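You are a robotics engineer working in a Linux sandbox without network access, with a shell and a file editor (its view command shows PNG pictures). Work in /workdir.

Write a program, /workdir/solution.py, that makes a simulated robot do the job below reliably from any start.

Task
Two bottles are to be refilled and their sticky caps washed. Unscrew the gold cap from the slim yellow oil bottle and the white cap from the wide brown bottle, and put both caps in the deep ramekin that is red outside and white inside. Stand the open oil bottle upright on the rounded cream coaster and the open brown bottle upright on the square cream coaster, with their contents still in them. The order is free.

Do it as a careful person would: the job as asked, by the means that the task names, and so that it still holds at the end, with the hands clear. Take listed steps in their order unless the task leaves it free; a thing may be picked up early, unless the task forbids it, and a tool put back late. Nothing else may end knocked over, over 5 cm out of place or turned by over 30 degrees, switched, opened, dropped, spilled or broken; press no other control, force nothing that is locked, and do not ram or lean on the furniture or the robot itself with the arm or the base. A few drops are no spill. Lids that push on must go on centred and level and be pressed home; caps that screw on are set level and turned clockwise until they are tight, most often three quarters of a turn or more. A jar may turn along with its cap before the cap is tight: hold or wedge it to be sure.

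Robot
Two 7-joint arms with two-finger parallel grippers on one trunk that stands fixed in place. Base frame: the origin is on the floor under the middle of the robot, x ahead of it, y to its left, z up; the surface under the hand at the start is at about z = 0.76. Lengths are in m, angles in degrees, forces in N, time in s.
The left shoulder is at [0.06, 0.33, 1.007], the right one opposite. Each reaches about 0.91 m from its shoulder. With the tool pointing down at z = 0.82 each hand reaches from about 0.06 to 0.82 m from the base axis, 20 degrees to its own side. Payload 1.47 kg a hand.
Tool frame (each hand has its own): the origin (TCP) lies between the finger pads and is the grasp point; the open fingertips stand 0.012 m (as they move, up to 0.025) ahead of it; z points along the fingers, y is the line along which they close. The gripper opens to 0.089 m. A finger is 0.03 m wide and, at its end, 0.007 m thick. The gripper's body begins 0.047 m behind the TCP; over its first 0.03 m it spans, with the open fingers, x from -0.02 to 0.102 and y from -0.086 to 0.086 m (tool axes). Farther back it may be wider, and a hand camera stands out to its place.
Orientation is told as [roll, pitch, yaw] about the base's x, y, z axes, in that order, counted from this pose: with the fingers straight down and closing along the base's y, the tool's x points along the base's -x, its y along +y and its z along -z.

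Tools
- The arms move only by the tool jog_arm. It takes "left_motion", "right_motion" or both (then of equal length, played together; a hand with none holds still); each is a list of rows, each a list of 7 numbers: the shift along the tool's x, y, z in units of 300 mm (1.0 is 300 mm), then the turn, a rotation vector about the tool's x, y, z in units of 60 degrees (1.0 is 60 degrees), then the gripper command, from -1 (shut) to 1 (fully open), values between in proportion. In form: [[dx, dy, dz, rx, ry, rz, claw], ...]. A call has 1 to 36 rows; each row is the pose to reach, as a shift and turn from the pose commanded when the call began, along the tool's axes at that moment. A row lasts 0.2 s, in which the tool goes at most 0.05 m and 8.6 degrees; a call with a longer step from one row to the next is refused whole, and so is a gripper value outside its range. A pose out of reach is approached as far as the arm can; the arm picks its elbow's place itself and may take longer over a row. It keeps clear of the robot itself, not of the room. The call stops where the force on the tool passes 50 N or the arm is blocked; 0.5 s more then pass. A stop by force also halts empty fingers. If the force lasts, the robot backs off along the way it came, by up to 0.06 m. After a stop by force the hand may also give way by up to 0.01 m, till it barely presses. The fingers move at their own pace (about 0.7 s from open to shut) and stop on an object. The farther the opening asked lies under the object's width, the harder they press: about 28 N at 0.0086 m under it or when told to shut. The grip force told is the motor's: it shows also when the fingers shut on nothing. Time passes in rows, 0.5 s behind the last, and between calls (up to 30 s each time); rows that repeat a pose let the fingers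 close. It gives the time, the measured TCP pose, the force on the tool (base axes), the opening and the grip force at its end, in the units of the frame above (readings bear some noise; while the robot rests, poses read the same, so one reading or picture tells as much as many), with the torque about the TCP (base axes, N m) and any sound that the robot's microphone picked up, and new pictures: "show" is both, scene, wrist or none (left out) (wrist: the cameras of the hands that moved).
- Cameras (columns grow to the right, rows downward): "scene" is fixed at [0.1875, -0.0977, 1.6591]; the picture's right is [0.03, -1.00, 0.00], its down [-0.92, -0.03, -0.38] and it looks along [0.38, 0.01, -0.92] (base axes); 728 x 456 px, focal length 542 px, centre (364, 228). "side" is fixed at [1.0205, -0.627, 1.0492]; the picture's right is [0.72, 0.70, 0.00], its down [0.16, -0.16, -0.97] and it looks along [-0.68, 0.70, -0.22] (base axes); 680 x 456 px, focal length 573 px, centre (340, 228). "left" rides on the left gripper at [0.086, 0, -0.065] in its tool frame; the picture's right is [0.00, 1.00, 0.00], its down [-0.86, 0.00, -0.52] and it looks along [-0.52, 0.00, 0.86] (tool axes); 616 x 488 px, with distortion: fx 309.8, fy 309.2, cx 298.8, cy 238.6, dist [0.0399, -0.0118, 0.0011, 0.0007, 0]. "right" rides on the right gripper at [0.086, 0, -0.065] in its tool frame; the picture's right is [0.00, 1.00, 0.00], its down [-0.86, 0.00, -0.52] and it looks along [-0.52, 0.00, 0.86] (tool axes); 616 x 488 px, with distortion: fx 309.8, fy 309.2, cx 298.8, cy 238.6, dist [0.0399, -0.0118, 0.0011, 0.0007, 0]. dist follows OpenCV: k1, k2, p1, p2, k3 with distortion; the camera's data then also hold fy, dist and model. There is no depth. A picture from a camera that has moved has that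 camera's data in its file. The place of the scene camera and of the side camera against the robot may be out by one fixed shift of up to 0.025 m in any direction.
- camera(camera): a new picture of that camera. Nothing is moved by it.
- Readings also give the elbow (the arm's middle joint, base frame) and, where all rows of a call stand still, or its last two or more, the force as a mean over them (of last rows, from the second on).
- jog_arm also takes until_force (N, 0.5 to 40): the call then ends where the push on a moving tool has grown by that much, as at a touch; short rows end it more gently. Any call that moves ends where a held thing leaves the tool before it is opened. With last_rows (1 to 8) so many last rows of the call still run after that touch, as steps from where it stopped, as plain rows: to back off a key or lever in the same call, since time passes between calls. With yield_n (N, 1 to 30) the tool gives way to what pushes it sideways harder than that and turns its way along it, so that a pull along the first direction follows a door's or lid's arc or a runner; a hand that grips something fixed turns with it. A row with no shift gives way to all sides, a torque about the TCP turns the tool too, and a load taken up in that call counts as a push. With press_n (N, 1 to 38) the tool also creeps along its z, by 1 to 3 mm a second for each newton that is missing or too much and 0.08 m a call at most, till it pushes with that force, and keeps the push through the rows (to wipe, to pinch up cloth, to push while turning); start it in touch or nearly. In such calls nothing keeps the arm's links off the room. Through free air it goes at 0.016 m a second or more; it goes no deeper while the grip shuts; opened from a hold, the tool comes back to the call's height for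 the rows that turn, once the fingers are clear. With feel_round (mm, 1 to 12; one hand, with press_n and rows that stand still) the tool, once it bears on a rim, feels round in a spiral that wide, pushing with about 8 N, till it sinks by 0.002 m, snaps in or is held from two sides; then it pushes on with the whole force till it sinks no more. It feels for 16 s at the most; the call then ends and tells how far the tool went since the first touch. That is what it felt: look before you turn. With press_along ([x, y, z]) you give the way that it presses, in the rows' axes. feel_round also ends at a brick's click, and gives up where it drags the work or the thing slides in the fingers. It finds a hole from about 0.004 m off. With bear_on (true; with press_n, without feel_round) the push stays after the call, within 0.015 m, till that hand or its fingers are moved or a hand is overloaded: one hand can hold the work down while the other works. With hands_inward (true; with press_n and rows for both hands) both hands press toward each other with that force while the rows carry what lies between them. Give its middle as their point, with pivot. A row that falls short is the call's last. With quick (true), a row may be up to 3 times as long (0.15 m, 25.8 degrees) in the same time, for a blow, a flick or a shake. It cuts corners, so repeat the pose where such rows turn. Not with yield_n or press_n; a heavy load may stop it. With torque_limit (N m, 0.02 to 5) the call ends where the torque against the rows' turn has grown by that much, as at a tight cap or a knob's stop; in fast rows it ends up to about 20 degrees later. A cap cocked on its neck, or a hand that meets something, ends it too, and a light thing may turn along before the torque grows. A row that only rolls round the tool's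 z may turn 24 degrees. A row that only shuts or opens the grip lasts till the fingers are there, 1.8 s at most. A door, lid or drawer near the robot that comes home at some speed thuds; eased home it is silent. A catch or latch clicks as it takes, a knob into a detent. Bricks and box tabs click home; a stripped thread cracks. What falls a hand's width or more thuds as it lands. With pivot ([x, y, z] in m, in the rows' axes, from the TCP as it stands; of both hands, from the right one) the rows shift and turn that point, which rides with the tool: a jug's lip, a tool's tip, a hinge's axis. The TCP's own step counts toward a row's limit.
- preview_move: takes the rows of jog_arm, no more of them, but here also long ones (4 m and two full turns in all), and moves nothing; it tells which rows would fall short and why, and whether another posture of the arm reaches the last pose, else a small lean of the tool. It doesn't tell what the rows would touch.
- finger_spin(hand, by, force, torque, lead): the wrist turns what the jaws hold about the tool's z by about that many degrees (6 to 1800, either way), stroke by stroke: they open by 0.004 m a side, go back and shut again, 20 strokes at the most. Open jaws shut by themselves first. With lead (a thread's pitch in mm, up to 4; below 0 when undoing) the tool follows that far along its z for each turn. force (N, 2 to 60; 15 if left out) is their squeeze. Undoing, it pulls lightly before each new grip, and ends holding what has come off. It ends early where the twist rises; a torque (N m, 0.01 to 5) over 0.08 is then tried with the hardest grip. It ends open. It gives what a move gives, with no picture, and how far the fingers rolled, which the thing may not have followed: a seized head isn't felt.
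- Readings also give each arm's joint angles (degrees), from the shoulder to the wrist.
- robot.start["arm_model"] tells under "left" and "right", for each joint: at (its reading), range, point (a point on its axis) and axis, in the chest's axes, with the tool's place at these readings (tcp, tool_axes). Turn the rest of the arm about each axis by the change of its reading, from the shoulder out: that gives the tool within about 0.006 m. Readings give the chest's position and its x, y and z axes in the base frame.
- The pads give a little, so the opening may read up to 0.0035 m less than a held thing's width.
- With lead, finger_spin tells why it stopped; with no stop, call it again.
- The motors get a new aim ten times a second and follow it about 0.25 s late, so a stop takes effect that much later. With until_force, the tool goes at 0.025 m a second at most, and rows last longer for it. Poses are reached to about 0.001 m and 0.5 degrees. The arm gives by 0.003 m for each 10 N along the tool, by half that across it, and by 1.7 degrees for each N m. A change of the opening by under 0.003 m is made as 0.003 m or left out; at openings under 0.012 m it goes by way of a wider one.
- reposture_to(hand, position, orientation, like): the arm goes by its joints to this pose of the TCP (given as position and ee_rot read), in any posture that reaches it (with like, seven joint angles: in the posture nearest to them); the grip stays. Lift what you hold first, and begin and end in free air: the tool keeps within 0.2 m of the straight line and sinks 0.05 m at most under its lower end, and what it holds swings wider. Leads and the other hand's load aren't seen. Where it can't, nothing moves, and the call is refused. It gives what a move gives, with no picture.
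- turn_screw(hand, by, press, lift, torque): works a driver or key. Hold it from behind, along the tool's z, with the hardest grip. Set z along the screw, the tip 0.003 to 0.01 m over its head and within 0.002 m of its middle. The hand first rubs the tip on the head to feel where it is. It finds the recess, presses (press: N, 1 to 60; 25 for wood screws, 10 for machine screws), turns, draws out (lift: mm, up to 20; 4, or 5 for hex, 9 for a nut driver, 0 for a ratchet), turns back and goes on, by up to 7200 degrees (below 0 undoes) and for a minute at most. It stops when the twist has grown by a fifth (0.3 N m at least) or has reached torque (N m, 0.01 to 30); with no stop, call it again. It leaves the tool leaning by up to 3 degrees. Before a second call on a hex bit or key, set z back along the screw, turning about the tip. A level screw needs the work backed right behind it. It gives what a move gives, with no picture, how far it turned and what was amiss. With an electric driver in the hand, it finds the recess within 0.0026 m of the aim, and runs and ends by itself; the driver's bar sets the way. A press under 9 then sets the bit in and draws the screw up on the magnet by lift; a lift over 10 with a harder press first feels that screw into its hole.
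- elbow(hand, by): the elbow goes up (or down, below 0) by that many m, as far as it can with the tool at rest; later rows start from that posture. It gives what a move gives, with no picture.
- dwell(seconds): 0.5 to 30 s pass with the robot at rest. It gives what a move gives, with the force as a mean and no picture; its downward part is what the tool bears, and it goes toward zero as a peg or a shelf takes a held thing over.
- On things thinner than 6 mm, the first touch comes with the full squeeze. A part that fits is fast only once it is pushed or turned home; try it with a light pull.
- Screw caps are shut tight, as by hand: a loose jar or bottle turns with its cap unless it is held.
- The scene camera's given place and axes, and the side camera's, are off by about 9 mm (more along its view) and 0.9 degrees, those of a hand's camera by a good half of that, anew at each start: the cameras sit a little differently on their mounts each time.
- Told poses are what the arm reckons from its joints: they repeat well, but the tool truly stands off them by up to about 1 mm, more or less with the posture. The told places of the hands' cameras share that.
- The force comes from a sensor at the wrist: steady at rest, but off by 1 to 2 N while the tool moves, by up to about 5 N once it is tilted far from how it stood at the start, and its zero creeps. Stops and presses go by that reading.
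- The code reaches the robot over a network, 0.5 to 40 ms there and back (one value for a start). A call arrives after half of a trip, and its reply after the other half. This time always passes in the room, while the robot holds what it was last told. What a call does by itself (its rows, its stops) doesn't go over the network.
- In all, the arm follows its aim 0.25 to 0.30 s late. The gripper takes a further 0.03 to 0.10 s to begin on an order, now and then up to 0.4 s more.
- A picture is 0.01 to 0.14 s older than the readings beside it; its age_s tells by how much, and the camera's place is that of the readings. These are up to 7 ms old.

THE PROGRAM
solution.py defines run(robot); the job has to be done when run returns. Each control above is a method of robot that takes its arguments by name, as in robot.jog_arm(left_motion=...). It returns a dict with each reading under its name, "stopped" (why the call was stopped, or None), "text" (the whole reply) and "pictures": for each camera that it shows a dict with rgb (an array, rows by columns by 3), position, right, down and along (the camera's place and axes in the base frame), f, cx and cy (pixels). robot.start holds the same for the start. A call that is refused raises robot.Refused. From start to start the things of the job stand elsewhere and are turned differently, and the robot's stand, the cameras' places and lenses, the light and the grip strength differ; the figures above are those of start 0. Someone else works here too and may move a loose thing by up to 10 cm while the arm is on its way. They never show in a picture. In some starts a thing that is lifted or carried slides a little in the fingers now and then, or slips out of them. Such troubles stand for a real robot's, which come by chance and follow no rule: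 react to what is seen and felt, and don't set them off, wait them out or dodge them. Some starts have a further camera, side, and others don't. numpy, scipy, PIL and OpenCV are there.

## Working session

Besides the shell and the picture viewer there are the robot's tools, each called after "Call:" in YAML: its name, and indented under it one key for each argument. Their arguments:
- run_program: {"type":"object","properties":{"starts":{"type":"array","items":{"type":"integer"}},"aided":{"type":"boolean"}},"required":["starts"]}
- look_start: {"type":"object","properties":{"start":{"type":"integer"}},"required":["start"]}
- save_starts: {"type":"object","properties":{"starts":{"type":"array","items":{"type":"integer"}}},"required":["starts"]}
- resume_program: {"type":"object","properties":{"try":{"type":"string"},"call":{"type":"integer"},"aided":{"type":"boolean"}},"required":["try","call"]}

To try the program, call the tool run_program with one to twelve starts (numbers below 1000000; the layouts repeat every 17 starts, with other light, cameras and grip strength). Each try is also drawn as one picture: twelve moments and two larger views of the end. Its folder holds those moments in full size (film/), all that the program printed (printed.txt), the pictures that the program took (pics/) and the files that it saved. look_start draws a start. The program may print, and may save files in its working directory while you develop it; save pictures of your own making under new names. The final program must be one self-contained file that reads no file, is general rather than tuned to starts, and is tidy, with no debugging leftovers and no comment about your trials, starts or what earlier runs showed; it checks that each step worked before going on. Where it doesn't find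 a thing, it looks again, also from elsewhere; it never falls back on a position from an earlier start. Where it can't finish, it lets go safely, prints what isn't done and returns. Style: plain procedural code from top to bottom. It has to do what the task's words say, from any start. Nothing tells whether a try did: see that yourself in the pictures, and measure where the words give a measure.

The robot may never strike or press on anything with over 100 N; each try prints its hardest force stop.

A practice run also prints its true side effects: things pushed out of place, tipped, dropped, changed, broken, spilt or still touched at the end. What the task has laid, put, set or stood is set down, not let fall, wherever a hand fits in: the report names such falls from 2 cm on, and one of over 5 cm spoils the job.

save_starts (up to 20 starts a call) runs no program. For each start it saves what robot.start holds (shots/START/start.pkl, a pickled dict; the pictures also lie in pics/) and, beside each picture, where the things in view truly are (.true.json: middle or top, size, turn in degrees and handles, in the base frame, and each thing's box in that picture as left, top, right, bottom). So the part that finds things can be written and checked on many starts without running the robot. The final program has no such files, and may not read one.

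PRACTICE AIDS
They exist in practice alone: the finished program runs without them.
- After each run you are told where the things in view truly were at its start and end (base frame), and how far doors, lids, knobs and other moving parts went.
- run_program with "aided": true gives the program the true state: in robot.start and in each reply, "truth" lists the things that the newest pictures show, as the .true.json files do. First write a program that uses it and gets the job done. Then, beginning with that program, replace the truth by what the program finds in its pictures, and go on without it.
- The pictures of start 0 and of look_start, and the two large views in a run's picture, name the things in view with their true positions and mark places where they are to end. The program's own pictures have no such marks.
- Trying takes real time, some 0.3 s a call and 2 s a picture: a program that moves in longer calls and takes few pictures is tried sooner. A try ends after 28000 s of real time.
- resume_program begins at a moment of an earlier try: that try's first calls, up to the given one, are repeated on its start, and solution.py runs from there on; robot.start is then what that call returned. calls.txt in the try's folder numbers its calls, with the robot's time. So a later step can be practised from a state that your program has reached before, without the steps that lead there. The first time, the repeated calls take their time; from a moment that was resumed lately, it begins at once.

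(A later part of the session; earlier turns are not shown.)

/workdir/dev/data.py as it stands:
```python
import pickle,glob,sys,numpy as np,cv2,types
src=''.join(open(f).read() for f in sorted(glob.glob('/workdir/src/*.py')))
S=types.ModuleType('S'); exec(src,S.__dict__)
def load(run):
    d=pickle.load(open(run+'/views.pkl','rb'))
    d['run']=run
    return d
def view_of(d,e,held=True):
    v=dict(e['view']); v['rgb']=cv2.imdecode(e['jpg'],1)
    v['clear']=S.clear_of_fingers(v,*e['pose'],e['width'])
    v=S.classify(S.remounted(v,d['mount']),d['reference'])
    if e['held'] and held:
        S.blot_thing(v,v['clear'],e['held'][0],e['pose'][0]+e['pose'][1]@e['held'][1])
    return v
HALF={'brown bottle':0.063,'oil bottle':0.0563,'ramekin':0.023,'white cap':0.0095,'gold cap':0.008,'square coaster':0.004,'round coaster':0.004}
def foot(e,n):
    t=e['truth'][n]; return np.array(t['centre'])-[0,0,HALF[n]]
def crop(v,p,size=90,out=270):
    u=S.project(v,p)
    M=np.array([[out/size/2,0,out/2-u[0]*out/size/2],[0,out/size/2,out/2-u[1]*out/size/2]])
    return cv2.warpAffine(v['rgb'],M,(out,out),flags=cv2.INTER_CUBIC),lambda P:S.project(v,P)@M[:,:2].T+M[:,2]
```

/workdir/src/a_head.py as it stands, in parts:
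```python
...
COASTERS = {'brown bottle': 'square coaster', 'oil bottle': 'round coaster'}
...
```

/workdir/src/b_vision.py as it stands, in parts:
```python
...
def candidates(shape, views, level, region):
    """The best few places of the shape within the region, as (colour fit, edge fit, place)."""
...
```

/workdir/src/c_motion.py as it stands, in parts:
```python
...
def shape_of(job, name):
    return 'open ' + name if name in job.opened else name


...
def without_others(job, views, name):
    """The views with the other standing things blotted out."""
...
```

Call:
run_program:
  starts: [4,5,6,7,8,9,10,11]
  aided: true

```text
start 4: the program ran to its end; ended at 412 s after 241 calls; force stops 0; side effects: none; picture: runs/010_start4/film.png
truly, at the start (base frame, m): oil bottle middle [0.609, 0.128, 0.816], turned 25.0 degrees; lid middle [0.609, 0.128, 0.868], turned 25.0 degrees; ramekin middle [0.618, -0.007, 0.783], turned -74.0 degrees; vitamin bottle middle [0.722, 0.109, 0.823], turned -96.0 degrees; lid middle [0.722, 0.109, 0.88], turned -96.0 degrees; round clay coaster middle [0.74, -0.135, 0.764], turned -86.0 degrees; square clay coaster middle [0.574, -0.304, 0.764], turned -6.0 degrees; clear plastic film middle [0.438, 0.101, 0.773], its own corners [[0.354, 0.171, 0.76], [0.341, 0.051, 0.76], [0.522, 0.031, 0.76], [0.536, 0.148, 0.76]], 99% lying open; clear parts tray middle [0.436, 0.095, 0.769], turned -90.0 degrees; instruction leaflet middle [0.427, 0.089, 0.76], its own corners [[0.338, 0.147, 0.76], [0.358, 0.009, 0.76], [0.516, 0.032, 0.76], [0.496, 0.17, 0.76]], 100% lying open; used paper towel middle [0.394, 0.297, 0.765], its own corners [[0.346, 0.327, 0.763], [0.392, 0.24, 0.765], [0.442, 0.266,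 0.763], [0.397, 0.354, 0.764]], 100% lying open; used paper towel middle [0.385, 0.321, 0.77], its own corners [[0.34, 0.383, 0.769], [0.402, 0.245, 0.768], [0.429, 0.259, 0.771], [0.367, 0.397, 0.771]], 90% lying open; clay mould tube middle [0.571, 0.295, 0.784], turned -90.0 degrees; wheel speed dial middle [0.462, 0.381, 0.799], turned to 0.0 degrees (shut 0.0, open 180.0); cardboard box middle [0.476, 0.386, 0.801], turned -71.0 degrees; wheel head middle [0.458, 0.446, 0.841], turned -90.0 degrees
truly, at the end (base frame, m): oil bottle middle [0.742, -0.134, 0.824], turned 1.0 degrees; lid middle [0.617, -0.006, 0.795], turned -36.0 degrees; ramekin middle [0.618, -0.007, 0.783], turned -74.0 degrees; vitamin bottle middle [0.59, -0.313, 0.831], turned -126.0 degrees; lid middle [0.619, -0.007, 0.777], turned -101.0 degrees; round clay coaster middle [0.74, -0.135, 0.764], turned -86.0 degrees; square clay coaster middle [0.574, -0.304, 0.764], turned -6.0 degrees; wheel head middle [0.458, 0.446, 0.841], turned -90.0 degrees; splash pan middle [0.458, 0.446, 0.827], turned -79.0 degrees; wheel speed dial middle [0.462, 0.381, 0.799], turned to 0.0 degrees (shut 0.0, open 180.0); mini pottery wheel middle [0.458, 0.446, 0.796], turned -79.0 degrees; smeared foil scrap middle [0.341, 0.429, 0.764], its own corners [[0.319, 0.457, 0.763], [0.325, 0.397, 0.763], [0.363, 0.401, 0.763], [0.357, 0.461, 0.763]], 100% lying open; clay comb middle [0.39, 0.444, 0.764], turned -90.0 degrees; cardboard box middle [0.476, 0.386, 0.801], turned -71.0 degrees; vase shaping guide middle [0.416, 0.367, 0.767], turned -90.0 degrees; used paper towel middle [0.385, 0.321, 0.77], its own corners [[0.34, 0.383, 0.769], [0.402, 0.245, 0.768], [0.429, 0.259, 0.771], [0.367, 0.397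, 0.771]], 90% lying open
truly, parts that move: wheel speed dial turns from 0 (shut) to 180 (open) degrees: 0 at the start, 0 to 0 on the way, 0 at the end; tea light carton lid turns from 0 (shut) to 170 (open) degrees: -0 at the start, -0 to -0 on the way, -0 at the end

start 5: the program ran to its end; ended at 641 s after 397 calls; force stops 0; side effects: amber bottle/cap is still touched; picture: runs/010_start5/film.png
truly, at the start (base frame, m): oil bottle middle [0.582, 0.002, 0.816], turned 165.0 degrees; lid middle [0.582, 0.002, 0.868], turned 165.0 degrees; ramekin middle [0.615, -0.225, 0.783], turned 55.0 degrees; vitamin bottle middle [0.671, 0.022, 0.823], turned 166.0 degrees; lid middle [0.671, 0.022, 0.88], turned 166.0 degrees; round clay coaster middle [0.455, -0.193, 0.764], turned 128.0 degrees; square clay coaster middle [0.756, -0.277, 0.764], turned -135.0 degrees; used paper towel middle [0.394, 0.197, 0.765], its own corners [[0.346, 0.227, 0.763], [0.392, 0.14, 0.765], [0.442, 0.166, 0.763], [0.397, 0.254, 0.764]], 100% lying open; clear plastic film middle [0.438, 0.001, 0.773], its own corners [[0.354, 0.071, 0.76], [0.341, -0.049, 0.76], [0.522, -0.069, 0.76], [0.536, 0.048, 0.76]], 99% lying open; used paper towel middle [0.384, 0.221, 0.77], its own corners [[0.34, 0.283, 0.769], [0.402, 0.145, 0.768], [0.429, 0.159, 0.771], [0.367, 0.297, 0.771]], 90% lying open; clear parts tray middle [0.436, -0.005, 0.769], turned -90.0 degrees; instruction leaflet middle [0.427, -0.011, 0.76], its own corners [[0.338, 0.047, 0.76], [0.358, -0.091, 0.76], [0.516, -0.068, 0.76], [0.496, 0.07, 0.76]], 100% lying open; wheel speed dial middle [0.462, 0.281, 0.799], turned to 0.0 degrees (shut 0.0, open 180.0); wheel head middle [0.458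, 0.346, 0.841], turned -90.0 degrees; vase shaping guide middle [0.416, 0.267, 0.767], turned -90.0 degrees; cardboard box middle [0.476, 0.286, 0.801], turned -71.0 degrees
truly, at the end (base frame, m): oil bottle middle [0.455, -0.191, 0.824], turned 152.0 degrees; lid middle [0.511, -0.192, 0.929], turned 152.0 degrees; ramekin middle [0.615, -0.226, 0.783], turned 56.0 degrees; vitamin bottle middle [0.757, -0.277, 0.831], turned 142.0 degrees; lid middle [0.614, -0.227, 0.777], turned 175.0 degrees; round clay coaster middle [0.455, -0.193, 0.764], turned 128.0 degrees; square clay coaster middle [0.756, -0.277, 0.764], turned -135.0 degrees; clear plastic film middle [0.438, 0.001, 0.773], its own corners [[0.354, 0.071, 0.76], [0.341, -0.049, 0.76], [0.522, -0.069, 0.76], [0.536, 0.048, 0.76]], 99% lying open; clear parts tray middle [0.436, -0.005, 0.769], turned -90.0 degrees; instruction leaflet middle [0.427, -0.011, 0.76], its own corners [[0.338, 0.047, 0.76], [0.358, -0.091, 0.76], [0.516, -0.068, 0.76], [0.496, 0.07, 0.76]], 100% lying open; wheel head middle [0.458, 0.346, 0.841], turned -90.0 degrees; splash pan middle [0.458, 0.346, 0.827], turned -79.0 degrees; orange paint pot lid middle [0.489, 0.636, 0.927], turned to -0.0 degrees (shut 0.0, open 150.0); power station handle middle [0.543, 0.62, 0.964], turned to 80.0 degrees (shut 0.0, open 90.0); orange paint pot middle [0.489, 0.635, 0.917], turned -90.0 degrees; small paintbrush middle [0.513, 0.621, 0.91], turned 3.0 degrees
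truly, parts that move: wheel speed dial turns from 0 (shut) to 180 (open) degrees: 0 at the start, 0 to 0 on the way, 0 at the end; orange paint pot lid turns from 0 (shut) to 150 (open) degrees: -0 at the start, -0 to -0 on the way, -0 at the end; power station handle turns from 0 (shut) to 90 (open) degrees: 80 at the start, 80 to 80 on the way, 80 at the end; tea light carton lid turns from 0 (shut) to 170 (open) degrees: -0 at the start, -0 to -0 on the way, -0 at the end
Trouble: the ramekin does not stay in one place
Trouble: the right hand did not get to [ 0.6  -0.2   0.95]: too far
Giving up: the way of the gold cap is blocked: too far
Not done: the gold cap is not in the ramekin

start 6: the program ran to its end; ended at 1028 s after 694 calls; force stops 0; side effects: amber bottle/cap was dropped, not set down; picture: runs/010_start6/film.png
truly, at the start (base frame, m): oil bottle middle [0.51, 0.058, 0.816], turned 5.0 degrees; lid middle [0.51, 0.058, 0.868], turned 5.0 degrees; ramekin middle [0.579, -0.103, 0.783], turned -4.0 degrees; vitamin bottle middle [0.672, 0.009, 0.823], turned -96.0 degrees; lid middle [0.672, 0.009, 0.88], turned -96.0 degrees; round clay coaster middle [0.337, -0.202, 0.764], turned -43.0 degrees; square clay coaster middle [0.747, -0.287, 0.764], turned -159.0 degrees; wheel head middle [0.408, 0.346, 0.841], turned -90.0 degrees; wheel speed dial middle [0.412, 0.281, 0.799], turned to 0.0 degrees (shut 0.0, open 180.0); used paper towel middle [0.344, 0.197, 0.765], its own corners [[0.296, 0.227, 0.763], [0.342, 0.14, 0.765], [0.392, 0.166, 0.763], [0.347, 0.254, 0.764]], 100% lying open; used paper towel middle [0.334, 0.221, 0.77], its own corners [[0.29, 0.283, 0.769], [0.352, 0.145, 0.768], [0.379, 0.159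, 0.771], [0.317, 0.297, 0.771]], 90% lying open; splash pan middle [0.408, 0.346, 0.827], turned -79.0 degrees; cardboard box middle [0.426, 0.286, 0.801], turned -71.0 degrees; vase shaping guide middle [0.366, 0.267, 0.767], turned -90.0 degrees; clear plastic film middle [0.388, 0.001, 0.773], its own corners [[0.304, 0.071, 0.76], [0.291, -0.049, 0.76], [0.472, -0.069, 0.76], [0.486, 0.048, 0.76]], 99% lying open; clay mould tube middle [0.521, 0.195, 0.784], turned -90.0 degrees
truly, at the end (base frame, m): oil bottle middle [0.337, -0.202, 0.824], turned -14.0 degrees; lid middle [0.559, -0.111, 0.799], turned 4.0 degrees; ramekin middle [0.579, -0.101, 0.783], turned -4.0 degrees; vitamin bottle middle [0.748, -0.284, 0.831], turned -126.0 degrees; lid middle [0.575, -0.1, 0.777], turned 117.0 degrees; round clay coaster middle [0.337, -0.202, 0.764], turned -43.0 degrees; square clay coaster middle [0.747, -0.287, 0.764], turned -159.0 degrees; wheel head middle [0.408, 0.346, 0.841], turned -90.0 degrees; splash pan middle [0.408, 0.346, 0.827], turned -79.0 degrees; mini pottery wheel middle [0.408, 0.346, 0.796], turned -79.0 degrees; pottery wheel cord middle [0.408, 0.51, 0.786]; clay lump middle [0.571, 0.373, 0.86]; wheel speed dial middle [0.412, 0.281, 0.799], turned to 0.0 degrees (shut 0.0, open 180.0); clay comb middle [0.34, 0.344, 0.764], turned -90.0 degrees; splash hood middle [0.633, 0.453, 0.905], turned -71.0 degrees; smeared foil scrap middle [0.291, 0.329, 0.764], its own corners [[0.269, 0.357, 0.763], [0.275, 0.297, 0.763], [0.313, 0.301, 0.763], [0.307, 0.361, 0.763]], 100% lying open
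truly, parts that move: wheel speed dial turns from 0 (shut) to 180 (open) degrees: 0 at the start, 0 to 0 on the way, 0 at the end; tea light carton lid turns from 0 (shut) to 170 (open) degrees: -0 at the start, -0 to -0 on the way, -0 at the end
Trouble: the ramekin does not stay in one place
Trouble: the ramekin does not stay in one place
Trouble: the gold cap cannot be found on the table

start 7: the program ran to its end; ended at 456 s after 277 calls; force stops 0; side effects: none; picture: runs/010_start7/film.png
truly, at the start (base frame, m): oil bottle middle [0.663, 0.096, 0.816], turned -174.0 degrees; lid middle [0.663, 0.096, 0.868], turned -174.0 degrees; ramekin middle [0.779, -0.107, 0.783], turned 43.0 degrees; vitamin bottle middle [0.636, 0.003, 0.823], turned -57.0 degrees; lid middle [0.636, 0.003, 0.88], turned -57.0 degrees; round clay coaster middle [0.457, -0.352, 0.764], turned -174.0 degrees; square clay coaster middle [0.737, -0.298, 0.764], turned 180.0 degrees; used paper towel middle [0.444, 0.247, 0.765], its own corners [[0.396, 0.277, 0.763], [0.442, 0.19, 0.765], [0.492, 0.216, 0.763], [0.447, 0.304, 0.764]], 100% lying open; used paper towel middle [0.434, 0.271, 0.77], its own corners [[0.39, 0.333, 0.769], [0.452, 0.195, 0.768], [0.479, 0.209, 0.771], [0.417, 0.347, 0.771]], 90% lying open; clear plastic film middle [0.488, 0.051, 0.773], its own corners [[0.404, 0.121, 0.76], [0.391, 0.001, 0.76], [0.572, -0.019, 0.76], [0.586, 0.098, 0.76]], 99% lying open; clear parts tray middle [0.486, 0.045, 0.769], turned -90.0 degrees; wheel head middle [0.508, 0.396, 0.841], turned -90.0 degrees; wheel speed dial middle [0.512, 0.331, 0.799], turned to 0.0 degrees (shut 0.0, open 180.0); instruction leaflet middle [0.477, 0.039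, 0.76], its own corners [[0.388, 0.097, 0.76], [0.408, -0.041, 0.76], [0.566, -0.018, 0.76], [0.546, 0.12, 0.76]], 100% lying open; vase shaping guide middle [0.466, 0.317, 0.767], turned -90.0 degrees; splash pan middle [0.508, 0.396, 0.827], turned -79.0 degrees
truly, at the end (base frame, m): oil bottle middle [0.454, -0.351, 0.824], turned 147.0 degrees; lid middle [0.775, -0.104, 0.795], turned 171.0 degrees; ramekin middle [0.775, -0.106, 0.783], turned 44.0 degrees; vitamin bottle middle [0.738, -0.299, 0.831], turned -84.0 degrees; lid middle [0.781, -0.106, 0.777], turned -92.0 degrees; round clay coaster middle [0.457, -0.352, 0.764], turned -174.0 degrees; square clay coaster middle [0.737, -0.298, 0.764], turned 180.0 degrees; wheel head middle [0.508, 0.396, 0.841], turned -90.0 degrees; splash pan middle [0.508, 0.396, 0.827], turned -79.0 degrees; smeared foil scrap middle [0.391, 0.379, 0.764], its own corners [[0.369, 0.407, 0.763], [0.375, 0.347, 0.763], [0.413, 0.351, 0.763], [0.407, 0.411, 0.763]], 100% lying open; mini pottery wheel middle [0.508, 0.396, 0.796], turned -79.0 degrees; clay comb middle [0.44, 0.394, 0.764], turned -90.0 degrees; wheel speed dial middle [0.512, 0.331, 0.799], turned to 0.0 degrees (shut 0.0, open 180.0); bowl shaping guide middle [0.481, 0.331, 0.767], turned -90.0 degrees; vase shaping guide middle [0.466, 0.317, 0.767], turned -90.0 degrees; cardboard box middle [0.526, 0.336, 0.801], turned -71.0 degrees
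truly, parts that move: wheel speed dial turns from 0 (shut) to 180 (open) degrees: 0 at the start, 0 to 0 on the way, 0 at the end; tea light carton lid turns from 0 (shut) to 170 (open) degrees: -0 at the start, -0 to -0 on the way, -0 at the end

start 8: the program ran to its end; ended at 1344 s after 912 calls; force stops 0; side effects: none; picture: runs/010_start8/film.png
truly, at the start (base frame, m): oil bottle middle [0.544, 0.096, 0.816], turned -1.0 degrees; lid middle [0.544, 0.096, 0.868], turned -1.0 degrees; ramekin middle [0.444, -0.118, 0.783], turned -116.0 degrees; vitamin bottle middle [0.672, 0.059, 0.823], turned -96.0 degrees; lid middle [0.672, 0.059, 0.88], turned -96.0 degrees; round clay coaster middle [0.319, -0.272, 0.764], turned 76.0 degrees; square clay coaster middle [0.769, -0.3, 0.764], turned 41.0 degrees; clay mould tube middle [0.521, 0.245, 0.784], turned -90.0 degrees; torn foil strip middle [0.594, 0.312, 0.832], turned -90.0 degrees; wheel speed dial middle [0.412, 0.331, 0.799], turned to 0.0 degrees (shut 0.0, open 180.0); wheel head middle [0.408, 0.396, 0.841], turned -90.0 degrees; clear plastic film middle [0.388, 0.051, 0.773], its own corners [[0.304, 0.121, 0.76], [0.291, 0.001, 0.76], [0.472, -0.019, 0.76], [0.486, 0.098, 0.76]], 99% lying open; clay press cap middle [0.596, 0.333, 0.848], turned -71.0 degrees; cardboard box middle [0.426, 0.336, 0.801], turned -71.0 degrees; used paper towel middle [0.344, 0.247, 0.765], its own corners [[0.296, 0.277, 0.763], [0.342, 0.19, 0.765], [0.392, 0.216, 0.763], [0.347, 0.304, 0.764]], 100% lying open; clear parts tray middle [0.386, 0.045, 0.769], turned -90.0 degrees
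truly, at the end (base frame, m): oil bottle middle [0.419, -0.261, 0.816], turned -31.0 degrees; lid middle [0.419, -0.183, 0.768], turned -160.0 degrees; ramekin middle [0.452, -0.099, 0.783], turned -115.0 degrees; vitamin bottle middle [0.769, -0.298, 0.831], turned -127.0 degrees; lid middle [0.451, -0.099, 0.777], turned 111.0 degrees; round clay coaster middle [0.319, -0.272, 0.764], turned 76.0 degrees; square clay coaster middle [0.769, -0.3, 0.764], turned 41.0 degrees; wheel head middle [0.408, 0.396, 0.841], turned -90.0 degrees; splash pan middle [0.408, 0.396, 0.827], turned -79.0 degrees; mini pottery wheel middle [0.408, 0.396, 0.796], turned -79.0 degrees; power station handle middle [0.493, 0.67, 0.964], turned to 80.0 degrees (shut 0.0, open 90.0); wheel speed dial middle [0.412, 0.331, 0.799], turned to 0.0 degrees (shut 0.0, open 180.0); small paintbrush middle [0.463, 0.671, 0.91], turned 3.0 degrees; clay lump middle [0.571, 0.423, 0.86]; cardboard box middle [0.426, 0.336, 0.801], turned -71.0 degrees; clay comb middle [0.34, 0.394, 0.764], turned -90.0 degrees
truly, parts that move: wheel speed dial turns from 0 (shut) to 180 (open) degrees: 0 at the start, 0 to 0 on the way, 0 at the end; power station handle turns from 0 (shut) to 90 (open) degrees: 80 at the start, 80 to 80 on the way, 80 at the end; tea light carton lid turns from 0 (shut) to 170 (open) degrees: -0 at the start, -0 to -0 on the way, -0 at the end
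Trouble: the ramekin does not stay in one place
Trouble: it found no way there; nothing moved
Trouble: the ramekin does not stay in one place
Trouble: the ramekin does not stay in one place
Not done: the oil bottle is not on the round coaster
Not done: the gold cap is not in the ramekin

start 9: the program ran to its end; ended at 886 s after 553 calls; force stops 0; side effects: none; picture: runs/010_start9/film.png
truly, at the start (base frame, m): oil bottle middle [0.593, 0.088, 0.816], turned 78.0 degrees; lid middle [0.593, 0.088, 0.868], turned 78.0 degrees; ramekin middle [0.662, -0.053, 0.783], turned 76.0 degrees; vitamin bottle middle [0.722, 0.059, 0.823], turned -96.0 degrees; lid middle [0.722, 0.059, 0.88], turned -96.0 degrees; round clay coaster middle [0.496, -0.085, 0.764], turned 110.0 degrees; square clay coaster middle [0.696, -0.244, 0.764], turned -130.0 degrees; wheel head middle [0.458, 0.396, 0.841], turned -90.0 degrees; wheel speed dial middle [0.462, 0.331, 0.799], turned to 0.0 degrees (shut 0.0, open 180.0); used paper towel middle [0.384, 0.271, 0.77], its own corners [[0.34, 0.333, 0.769], [0.402, 0.195, 0.768], [0.429, 0.209, 0.771], [0.367, 0.347, 0.771]], 90% lying open; used paper towel middle [0.394, 0.247, 0.765], its own corners [[0.346, 0.277, 0.763], [0.392, 0.19, 0.765], [0.442, 0.216, 0.763], [0.397, 0.304, 0.764]], 100% lying open; splash pan middle [0.458, 0.396, 0.827], turned -79.0 degrees; cardboard box middle [0.476, 0.336, 0.801], turned -71.0 degrees; vase shaping guide middle [0.416, 0.317, 0.767], turned -90.0 degrees; bowl shaping guide middle [0.431, 0.331, 0.767], turned -90.0 degrees; clay mould tube middle [0.571, 0.245, 0.784], turned -90.0 degrees
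truly, at the end (base frame, m): oil bottle middle [0.497, -0.085, 0.824], turned 67.0 degrees; lid middle [0.663, -0.056, 0.795], turned -101.0 degrees; ramekin middle [0.663, -0.055, 0.783], turned 76.0 degrees; vitamin bottle middle [0.698, -0.242, 0.831], turned -119.0 degrees; lid middle [0.665, -0.057, 0.777], turned -156.0 degrees; round clay coaster middle [0.496, -0.085, 0.764], turned 110.0 degrees; square clay coaster middle [0.696, -0.244, 0.764], turned -130.0 degrees; wheel head middle [0.458, 0.396, 0.841], turned -90.0 degrees; splash pan middle [0.458, 0.396, 0.827], turned -79.0 degrees; mini pottery wheel middle [0.458, 0.396, 0.796], turned -79.0 degrees; wheel speed dial middle [0.462, 0.331, 0.799], turned to 0.0 degrees (shut 0.0, open 180.0); smeared foil scrap middle [0.341, 0.379, 0.764], its own corners [[0.319, 0.407, 0.763], [0.325, 0.347, 0.763], [0.363, 0.351, 0.763], [0.357, 0.411, 0.763]], 100% lying open; clay comb middle [0.39, 0.394, 0.764], turned -90.0 degrees; power station handle middle [0.543, 0.67, 0.964], turned to 80.0 degrees (shut 0.0, open 90.0); orange paint pot middle [0.489, 0.685, 0.917], turned -90.0 degrees; cardboard box middle [0.476, 0.336, 0.801], turned -71.0 degrees
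truly, parts that move: wheel speed dial turns from 0 (shut) to 180 (open) degrees: 0 at the start, 0 to 0 on the way, 0 at the end; power station handle turns from 0 (shut) to 90 (open) degrees: 80 at the start, 80 to 80 on the way, 80 at the end; tea light carton lid turns from 0 (shut) to 170 (open) degrees: -0 at the start, -0 to -0 on the way, -0 at the end
Trouble: the ramekin does not stay in one place

start 10: the program ran to its end; ended at 1470 s after 1017 calls; force stops 0; side effects: none; picture: runs/010_start10/film.png
truly, at the start (base frame, m): oil bottle middle [0.569, 0.055, 0.816], turned -157.0 degrees; lid middle [0.569, 0.055, 0.868], turned -157.0 degrees; ramekin middle [0.607, -0.164, 0.783], turned 96.0 degrees; vitamin bottle middle [0.722, 0.059, 0.823], turned -96.0 degrees; lid middle [0.722, 0.059, 0.88], turned -96.0 degrees; round clay coaster middle [0.425, -0.211, 0.764], turned 50.0 degrees; square clay coaster middle [0.529, -0.355, 0.764], turned -157.0 degrees; used paper towel middle [0.394, 0.247, 0.765], its own corners [[0.346, 0.277, 0.763], [0.392, 0.19, 0.765], [0.442, 0.216, 0.763], [0.397, 0.304, 0.764]], 100% lying open; wheel speed dial middle [0.462, 0.331, 0.799], turned to 0.0 degrees (shut 0.0, open 180.0); clear plastic film middle [0.438, 0.051, 0.773], its own corners [[0.354, 0.121, 0.76], [0.341, 0.001, 0.76], [0.522, -0.019, 0.76], [0.536, 0.098, 0.76]], 99% lying open; wheel head middle [0.458, 0.396, 0.841], turned -90.0 degrees; used paper towel middle [0.384, 0.271, 0.77], its own corners [[0.34, 0.333, 0.769], [0.402, 0.195, 0.768], [0.429, 0.209, 0.771], [0.367, 0.347, 0.771]], 90% lying open; clay mould tube middle [0.571, 0.245, 0.784], turned -90.0 degrees; clear parts tray middle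 [0.436, 0.045, 0.769], turned -90.0 degrees; cardboard box middle [0.476, 0.336, 0.801], turned -71.0 degrees; splash pan middle [0.458, 0.396, 0.827], turned -79.0 degrees
truly, at the end (base frame, m): oil bottle middle [0.425, -0.21, 0.824], turned -177.0 degrees; lid middle [0.391, -0.131, 0.768], turned 58.0 degrees; ramekin middle [0.607, -0.164, 0.783], turned 96.0 degrees; vitamin bottle middle [0.528, -0.356, 0.831], turned -129.0 degrees; lid middle [0.606, -0.164, 0.777], turned -112.0 degrees; round clay coaster middle [0.425, -0.211, 0.764], turned 50.0 degrees; square clay coaster middle [0.529, -0.355, 0.764], turned -157.0 degrees; wheel head middle [0.458, 0.396, 0.841], turned -90.0 degrees; splash pan middle [0.458, 0.396, 0.827], turned -79.0 degrees; vitamin tablet middle [0.515, -0.343, 0.774], turned -123.0 degrees; mini pottery wheel middle [0.458, 0.396, 0.796], turned -79.0 degrees; vitamin tablet middle [0.53, -0.356, 0.774], turned -123.0 degrees; wheel speed dial middle [0.462, 0.331, 0.799], turned to 0.0 degrees (shut 0.0, open 180.0); smeared foil scrap middle [0.341, 0.379, 0.764], its own corners [[0.319, 0.407, 0.763], [0.325, 0.347, 0.763], [0.363, 0.351, 0.763], [0.357, 0.411, 0.763]], 100% lying open; clay comb middle [0.39, 0.394, 0.764], turned -90.0 degrees; cardboard box middle [0.476, 0.336, 0.801], turned -71.0 degrees
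truly, parts that move: wheel speed dial turns from 0 (shut) to 180 (open) degrees: 0 at the start, 0 to 0 on the way, 0 at the end
Trouble: the ramekin does not stay in one place
Trouble: the ramekin does not stay in one place
Trouble: the ramekin does not stay in one place
Not done: the gold cap is not in the ramekin

start 11: the program ran to its end; ended at 1122 s after 727 calls; force stops 0; side effects: none; picture: runs/010_start11/film.png
truly, at the start (base frame, m): oil bottle middle [0.622, -0.003, 0.816], turned 68.0 degrees; lid middle [0.622, -0.003, 0.868], turned 68.0 degrees; ramekin middle [0.686, -0.099, 0.783], turned -173.0 degrees; vitamin bottle middle [0.715, 0.026, 0.823], turned -170.0 degrees; lid middle [0.715, 0.026, 0.88], turned -170.0 degrees; round clay coaster middle [0.416, -0.185, 0.764], turned -115.0 degrees; square clay coaster middle [0.555, -0.383, 0.764], turned -130.0 degrees; clear plastic film middle [0.488, 0.001, 0.773], its own corners [[0.404, 0.071, 0.76], [0.391, -0.049, 0.76], [0.572, -0.069, 0.76], [0.586, 0.048, 0.76]], 99% lying open; clear parts tray middle [0.486, -0.005, 0.769], turned -90.0 degrees; instruction leaflet middle [0.477, -0.011, 0.76], its own corners [[0.388, 0.047, 0.76], [0.408, -0.091, 0.76], [0.566, -0.068, 0.76], [0.546, 0.07, 0.76]], 100% lying open; used paper towel middle [0.444, 0.197, 0.765], its own corners [[0.396, 0.227, 0.763], [0.442, 0.14, 0.765], [0.492, 0.166, 0.763], [0.447, 0.254, 0.764]], 100% lying open; used paper towel middle [0.434, 0.221, 0.77], its own corners [[0.39, 0.283, 0.769], [0.452, 0.145, 0.768], [0.479, 0.159, 0.771], [0.417, 0.297, 0.771]], 90% lying open; wheel head middle [0.508, 0.346, 0.841], turned -90.0 degrees; wheel speed dial middle [0.512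, 0.281, 0.799], turned to 0.0 degrees (shut 0.0, open 180.0); vase shaping guide middle [0.466, 0.267, 0.767], turned -90.0 degrees; wheel spindle middle [0.508, 0.346, 0.832], turned to -0.0 degrees (shut 0.0, open 360.0)
truly, at the end (base frame, m): oil bottle middle [0.48, -0.259, 0.816], turned 47.0 degrees; lid middle [0.693, -0.181, 0.768], turned 116.0 degrees; ramekin middle [0.686, -0.101, 0.783], turned -173.0 degrees; vitamin bottle middle [0.555, -0.384, 0.831], turned 156.0 degrees; lid middle [0.685, -0.103, 0.777], turned 122.0 degrees; round clay coaster middle [0.406, -0.213, 0.764], turned -114.0 degrees; square clay coaster middle [0.555, -0.383, 0.764], turned -130.0 degrees; wheel head middle [0.508, 0.346, 0.841], turned -90.0 degrees; wheel spindle middle [0.508, 0.346, 0.832], turned to -0.0 degrees (shut 0.0, open 360.0); splash pan middle [0.508, 0.346, 0.827], turned -79.0 degrees; smeared foil scrap middle [0.391, 0.329, 0.764], its own corners [[0.369, 0.357, 0.763], [0.375, 0.297, 0.763], [0.413, 0.301, 0.763], [0.407, 0.361, 0.763]], 100% lying open; mini pottery wheel middle [0.508, 0.346, 0.796], turned -79.0 degrees; vitamin tablet middle [0.548, -0.399, 0.774], turned 161.0 degrees; clay comb middle [0.44, 0.344, 0.764], turned -90.0 degrees; vitamin tablet middle [0.564, -0.395, 0.774], turned 161.0 degrees; pottery wheel cord middle [0.508, 0.51, 0.786]
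truly, parts that move: wheel speed dial turns from 0 (shut) to 180 (open) degrees: 0 at the start, 0 to 0 on the way, 0 at the end; wheel spindle turns from 0 (shut) to 360 (open) degrees: -0 at the start, -0 to -0 on the way, -0 at the end
Trouble: the ramekin does not stay in one place
Trouble: the ramekin does not stay in one place
Trouble: the ramekin does not stay in one place
Not done: the oil bottle is not on the round coaster
Not done: the gold cap is not in the ramekin
```

```bash
cd /workdir && python3 dev/brief.py 010_start4 010_start7 010_start9 | cut -c1-900; for s in 5 6 8 10 11; do echo == $s; grep -A12 "> put_in_ramekin" runs/010_start$s/log.txt | grep "cand ram" | head -3 | cut -c1-70; done
```

```text
== runs/010_start4 move_b#18 ERR:squar#26(13.2,-7.5) no:squar#30 steady#36 unscre#42 put_in#79 no:ramek#84 
   #87 MOVED white cap [0.619, -0.006, 0.786] -> [0.619, -0.007, 0.777] tilt 0
 no:ramek#94 no:ramek#96 move_b#104 steady#116 no:ramek#120 unscre#122 put_in#159 no:ramek#164 no:ramek#174 no:ramek#176 move_b#188 no:round#201 no:squar#220 no:round#220 no:ramek#224 no:ramek#226 no:ramek#234 no:ramek#236
== runs/010_start7 move_b#18 steady#30 no:ramek#34 unscre#36 put_in#73 [roomiest_roll 30#73] no:ramek#78 
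   #81 MOVED white cap [0.779, -0.107, 0.793] -> [0.782, -0.105, 0.777] tilt 0
 no:ramek#88 no:ramek#90 move_b#98 no:brown#100 no:brown#104 no:squar#118 move_b#125 no:round#137 no:oil#142 ERR:oil#144(1.9,4.4) steady#144 no:ramek#148 unscre#150 put_in#187 no:ramek#192 no:ramek#202 no:ramek#204 no:ramek#206 no:squar#242 no:round#242 no:ramek#246 no:ramek#248 no:ramek#250 ERR:ramek#264(2.3,3.8)
== runs/010_start9 move_b#18 no:squar#30 steady#36 ERR:ramek#40(63.5,-73.9) [steady False#40] steady#47 ERR:ramek#51(-4.4,-1.4) [steady False#51] steady#58 unscre#64 put_in#101 no:ramek#106 
   #109 MOVED white cap [0.664, -0.056, 0.798] -> [0.665, -0.057, 0.778] tilt 0
 no:ramek#116 no:ramek#118 no:ramek#120 move_b#140 steady#152 no:ramek#156 unscre#158 put_in#195 no:ramek#198 no:ramek#200 no:ramek#202 no:ramek#204 no:ramek#221 no:ramek#223 no:ramek#225 no:ramek#227 no:ramek#244 no:ramek#246 no:ramek#248 no:ramek#250 no:ramek#267 no:ramek#269 no:ramek#271 no:ramek#273 no:ramek#290 no:ramek#292 no:ramek#294 no:ramek#296 let_go#310 set_as#310 no:squar#331 no:ramek#335 no:ramek#337 no:ramek#345 no:ramek#347 no:ramek#349 [lies_in_ramekin False#369] [left_undone (the oil bottle is not on the round coaster, the gold cap is not i#369] no:ramek#371 no:ramek#373 no:ramek#375 [lies_in_ramekin False#395] no:gold#397 no:gold#399 PICKCAP#401 [roomiest_roll 30#401] put_in#406 no:ramek#412 no:ramek#422 no:ramek#424 no:ramek#426 no:ramek#440 no:ramek#440 move_b#450 no:round#462 ERR:oil#467(7.5,3.4) move_b#467 no:round#481 no:squar#500 no:round#500 no:ramek#504 no:rame
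== 5
    cand ramekin 0.50 0.35 [ 0.616 -0.226]
    cand ramekin 0.44 0.32 [ 0.616 -0.228] | 0.19 0.17 [ 0.609 -0.307]
== 6
    cand ramekin 0.44 0.30 [ 0.579 -0.101]
    cand ramekin 0.41 0.31 [ 0.578 -0.101]
    cand ramekin 0.52 0.33 [ 0.578 -0.101]
== 8
    cand ramekin 0.47 0.32 [ 0.444 -0.119] | 0.19 0.15 [ 0.387 -0.03 ]
    cand ramekin 0.54 0.34 [ 0.445 -0.11 ] | 0.17 0.13 [ 0.385 -0.027]
    cand ramekin 0.43 0.33 [ 0.444 -0.109] | 0.18 0.12 [ 0.386 -0.027]
== 10
    cand ramekin 0.49 0.35 [ 0.606 -0.165]
    cand ramekin 0.40 0.33 [ 0.605 -0.165] | 0.15 0.16 [ 0.558 -0.114]
    cand ramekin 0.38 0.32 [ 0.605 -0.165] | 0.16 0.16 [ 0.557 -0.092]
== 11
    cand ramekin 0.48 0.36 [ 0.686 -0.101] | 0.17 0.16 [ 0.557 -0.032]
    cand ramekin 0.39 0.35 [ 0.687 -0.103] | 0.15 0.13 [ 0.706 -0.135]
    cand ramekin 0.42 0.34 [ 0.688 -0.103]
```

```bash
cd /workdir && cat > dev/ev.py <<'EOF'
"""Score true and false candidates of every shape in recorded views -> dev/ev.pkl"""
import sys; sys.path.insert(0,'dev')
from data import *
from multiprocessing import Pool
from types import SimpleNamespace
NAMES=['ramekin','brown bottle','oil bottle','square coaster','round coaster','white cap','gold cap']
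def dedupe(views):
    seen=set(); out=[]
    for e in views:
        k=(tuple(np.round(e['pose'][0]/0.01).astype(int)),tuple(tuple(np.round(np.array(t['centre'])/0.02).astype(int)) for n,t in sorted(e['truth'].items())))
        if k not in seen: seen.add(k); out.append(e)
    return out
def job_of(d,e):
    places={n:foot(e,n)[:2] for n in NAMES[:5] if n in e['truth'] and not(e['held'] and n in e['held'][0])}
    return SimpleNamespace(places=places,opened=e['opened'],table=d['table'],bare=d['bare'],tabletop=d['tabletop'])
def work(arg):
    r,names=arg
    cv2.setNumThreads(1)
    d=load(r); rows=[]
    for e in dedupe(d['views']):
        v=view_of(d,e); job=job_of(d,e)
        for n in names:
            if n not in e['truth'] or (e['held'] and n in e['held'][0]): continue
            f=foot(e,n); cap='cap' in n
            near=np.linalg.norm(f[:2]-e['pose'][0][:2])<0.15
            loose=cap and f[2]<0.763
            if cap and not loose and e['n']%3: continue
            if not cap and not near and e['n']%4: continue
            shape=S.shape_of(job,n); level=d['table']+0.008*(f[2]>0.765 and not cap)
            views=[v]; region=d['tabletop']
            if cap or 'coaster' in n:
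                views=S.without_others(job,views,n); region=region&(S.ndimage.distance_transform_edt(~d['bare'])*S.CELL<0.02)
            covered='coaster' in n and any(np.linalg.norm(foot(e,b)[:2]-f[:2])<0.04 for b in S.COASTERS)
            C=S.candidates(shape,views,level,region)
            err=[np.linalg.norm(c[2]-f[:2]) if (not cap or loose) else 1 for c in C]
            other=[min(np.linalg.norm(c[2]-foot(e,k)[:2]) for k in S.COASTERS.values()) for c in C]
            rows.append(dict(run=r,n=e['n'],shape=shape,near=near,C=C,err=err,other=other,covered=covered,held=bool(e['held']),h=e['pose'][0][2]-0.76,true=f,loose=loose,off=np.linalg.norm(f[:2]-e['pose'][0][:2])))
    return rows
if __name__=='__main__':
    runs=sorted(sum((glob.glob('runs/%s*'%p) for p in sys.argv[1].split(',')),[]))
    names=[n for n in NAMES if len(sys.argv)<3 or any(k in n for k in sys.argv[2].split(','))]
    with Pool(2) as p: rows=sum(p.map(work,[(r,names) for r in runs],1),[])
    pickle.dump(rows,open('dev/ev.pkl','wb'))
EOF
cat > dev/evs.py <<'EOF'
import pickle,numpy as np
rows=pickle.load(open('dev/ev.pkl','rb'))
P=lambda a,q:np.round(np.percentile(a,q),2) if len(a) else None
for shape in sorted({r['shape'] for r in rows}):
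    R=[r for r in rows if r['shape']==shape]
    T=[(c[0],c[1],e*1000,r) for r in R for c,e in zip(r['C'],r['err']) if e<0.02 and r['off']<0.1 and not r['covered']]
    F=[(c[0],c[1],r,c[2]) for r in R for c,e,o in zip(r['C'],r['err'],r['other']) if e>0.02 and not('coaster' in shape and o<0.02)]
    miss=[(r['run'][-7:],r['n']) for r in R if r['off']<0.1 and not r['covered'] and ('cap' not in shape or r['loose']) and min(r['err'],default=1)>0.02]
    q=[0,5,20,50]
    print(shape,len(T),'col',P([t[0] for t in T],q),'edge',P([t[1] for t in T],q),'sum',P([t[0]+2*t[1] for t in T],q),'err',P([t[2] for t in T],[50,90,97,100]),'miss',len(miss),miss[:5])
    print('    low:',[(t[3]['run'][-7:],t[3]['n'],round(float(t[0]),2),round(float(t[1]),2)) for t in sorted(T,key=lambda t:t[0]+2*t[1])[:5]])
    print('    bad:',[(t[3]['run'][-7:],t[3]['n'],round(float(t[0]),2),round(float(t[1]),2),round(t[2])) for t in sorted(T,key=lambda t:-t[2])[:4]])
    print('    false',len(F),[(f[2]['run'][-7:],f[2]['n'],round(float(f[0]),2),round(float(f[1]),2)) for f in sorted(F,key=lambda f:-f[0]-2*f[1])[:5]])
EOF
time python3 dev/ev.py 008,010 && python3 dev/evs.py | tr -d "'"
```

```text
Still running in the background as job /tmp/bash_jobs.1000/e19da990197d (pid 2667).
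```

```bash
cd /workdir && grep -n "MOVED" runs/010*/log.txt | grep -v " cap " | cut -c1-150 | head -20; echo; for s in 9 8 11; do echo == $s; grep -B1 "TRUTH ramekin\|TRUTH round\|TRUTH square" runs/010_start$s/log.txt | sed -e 's/ q \[[^]]*\]//' -e 's/jog_arm//' | cut -c1-130 | grep -v "^--" | head -14; done
```

```text
runs/010_start11/log.txt:729:      MOVED round coaster [0.416, -0.185, 0.764] -> [0.406, -0.213, 0.764] tilt 0

== 9
== 8
  #161 t=269.3  right [0.4091, -0.1884, 0.7985] [-0.3, 24.7, 127.6] w 0.044 26.0 F [0.4, 0.0, 0.0] Tz 0.0 {'until_force': 2.5} STO
      TRUTH ramekin [0.444, -0.118, 0.783] -> [0.445, -0.115, 0.783] tilt 0
  #162 t=270.7  right [0.4091, -0.1885, 0.7985] [-0.3, 24.7, 127.1] w 0.0557 0.2 F [0.5, -0.7, -0.1] Tz -0.02   
      TRUTH ramekin [0.445, -0.115, 0.783] -> [0.447, -0.111, 0.783] tilt 0
      TRUTH gold cap [0.413, -0.173, 0.804] -> [0.445, -0.208, 0.768] tilt 180
      TRUTH ramekin [0.446, -0.109, 0.783] -> [0.449, -0.104, 0.783] tilt 0
      TRUTH gold cap [0.418, -0.178, 0.774] -> [0.419, -0.183, 0.768] tilt 180
      TRUTH ramekin [0.449, -0.104, 0.783] -> [0.452, -0.099, 0.783] tilt 0
== 11
      MOVED round coaster [0.416, -0.185, 0.764] -> [0.406, -0.213, 0.764] tilt 0
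      TRUTH round coaster [0.416, -0.185, 0.764] -> [0.406, -0.213, 0.764] tilt 0
```

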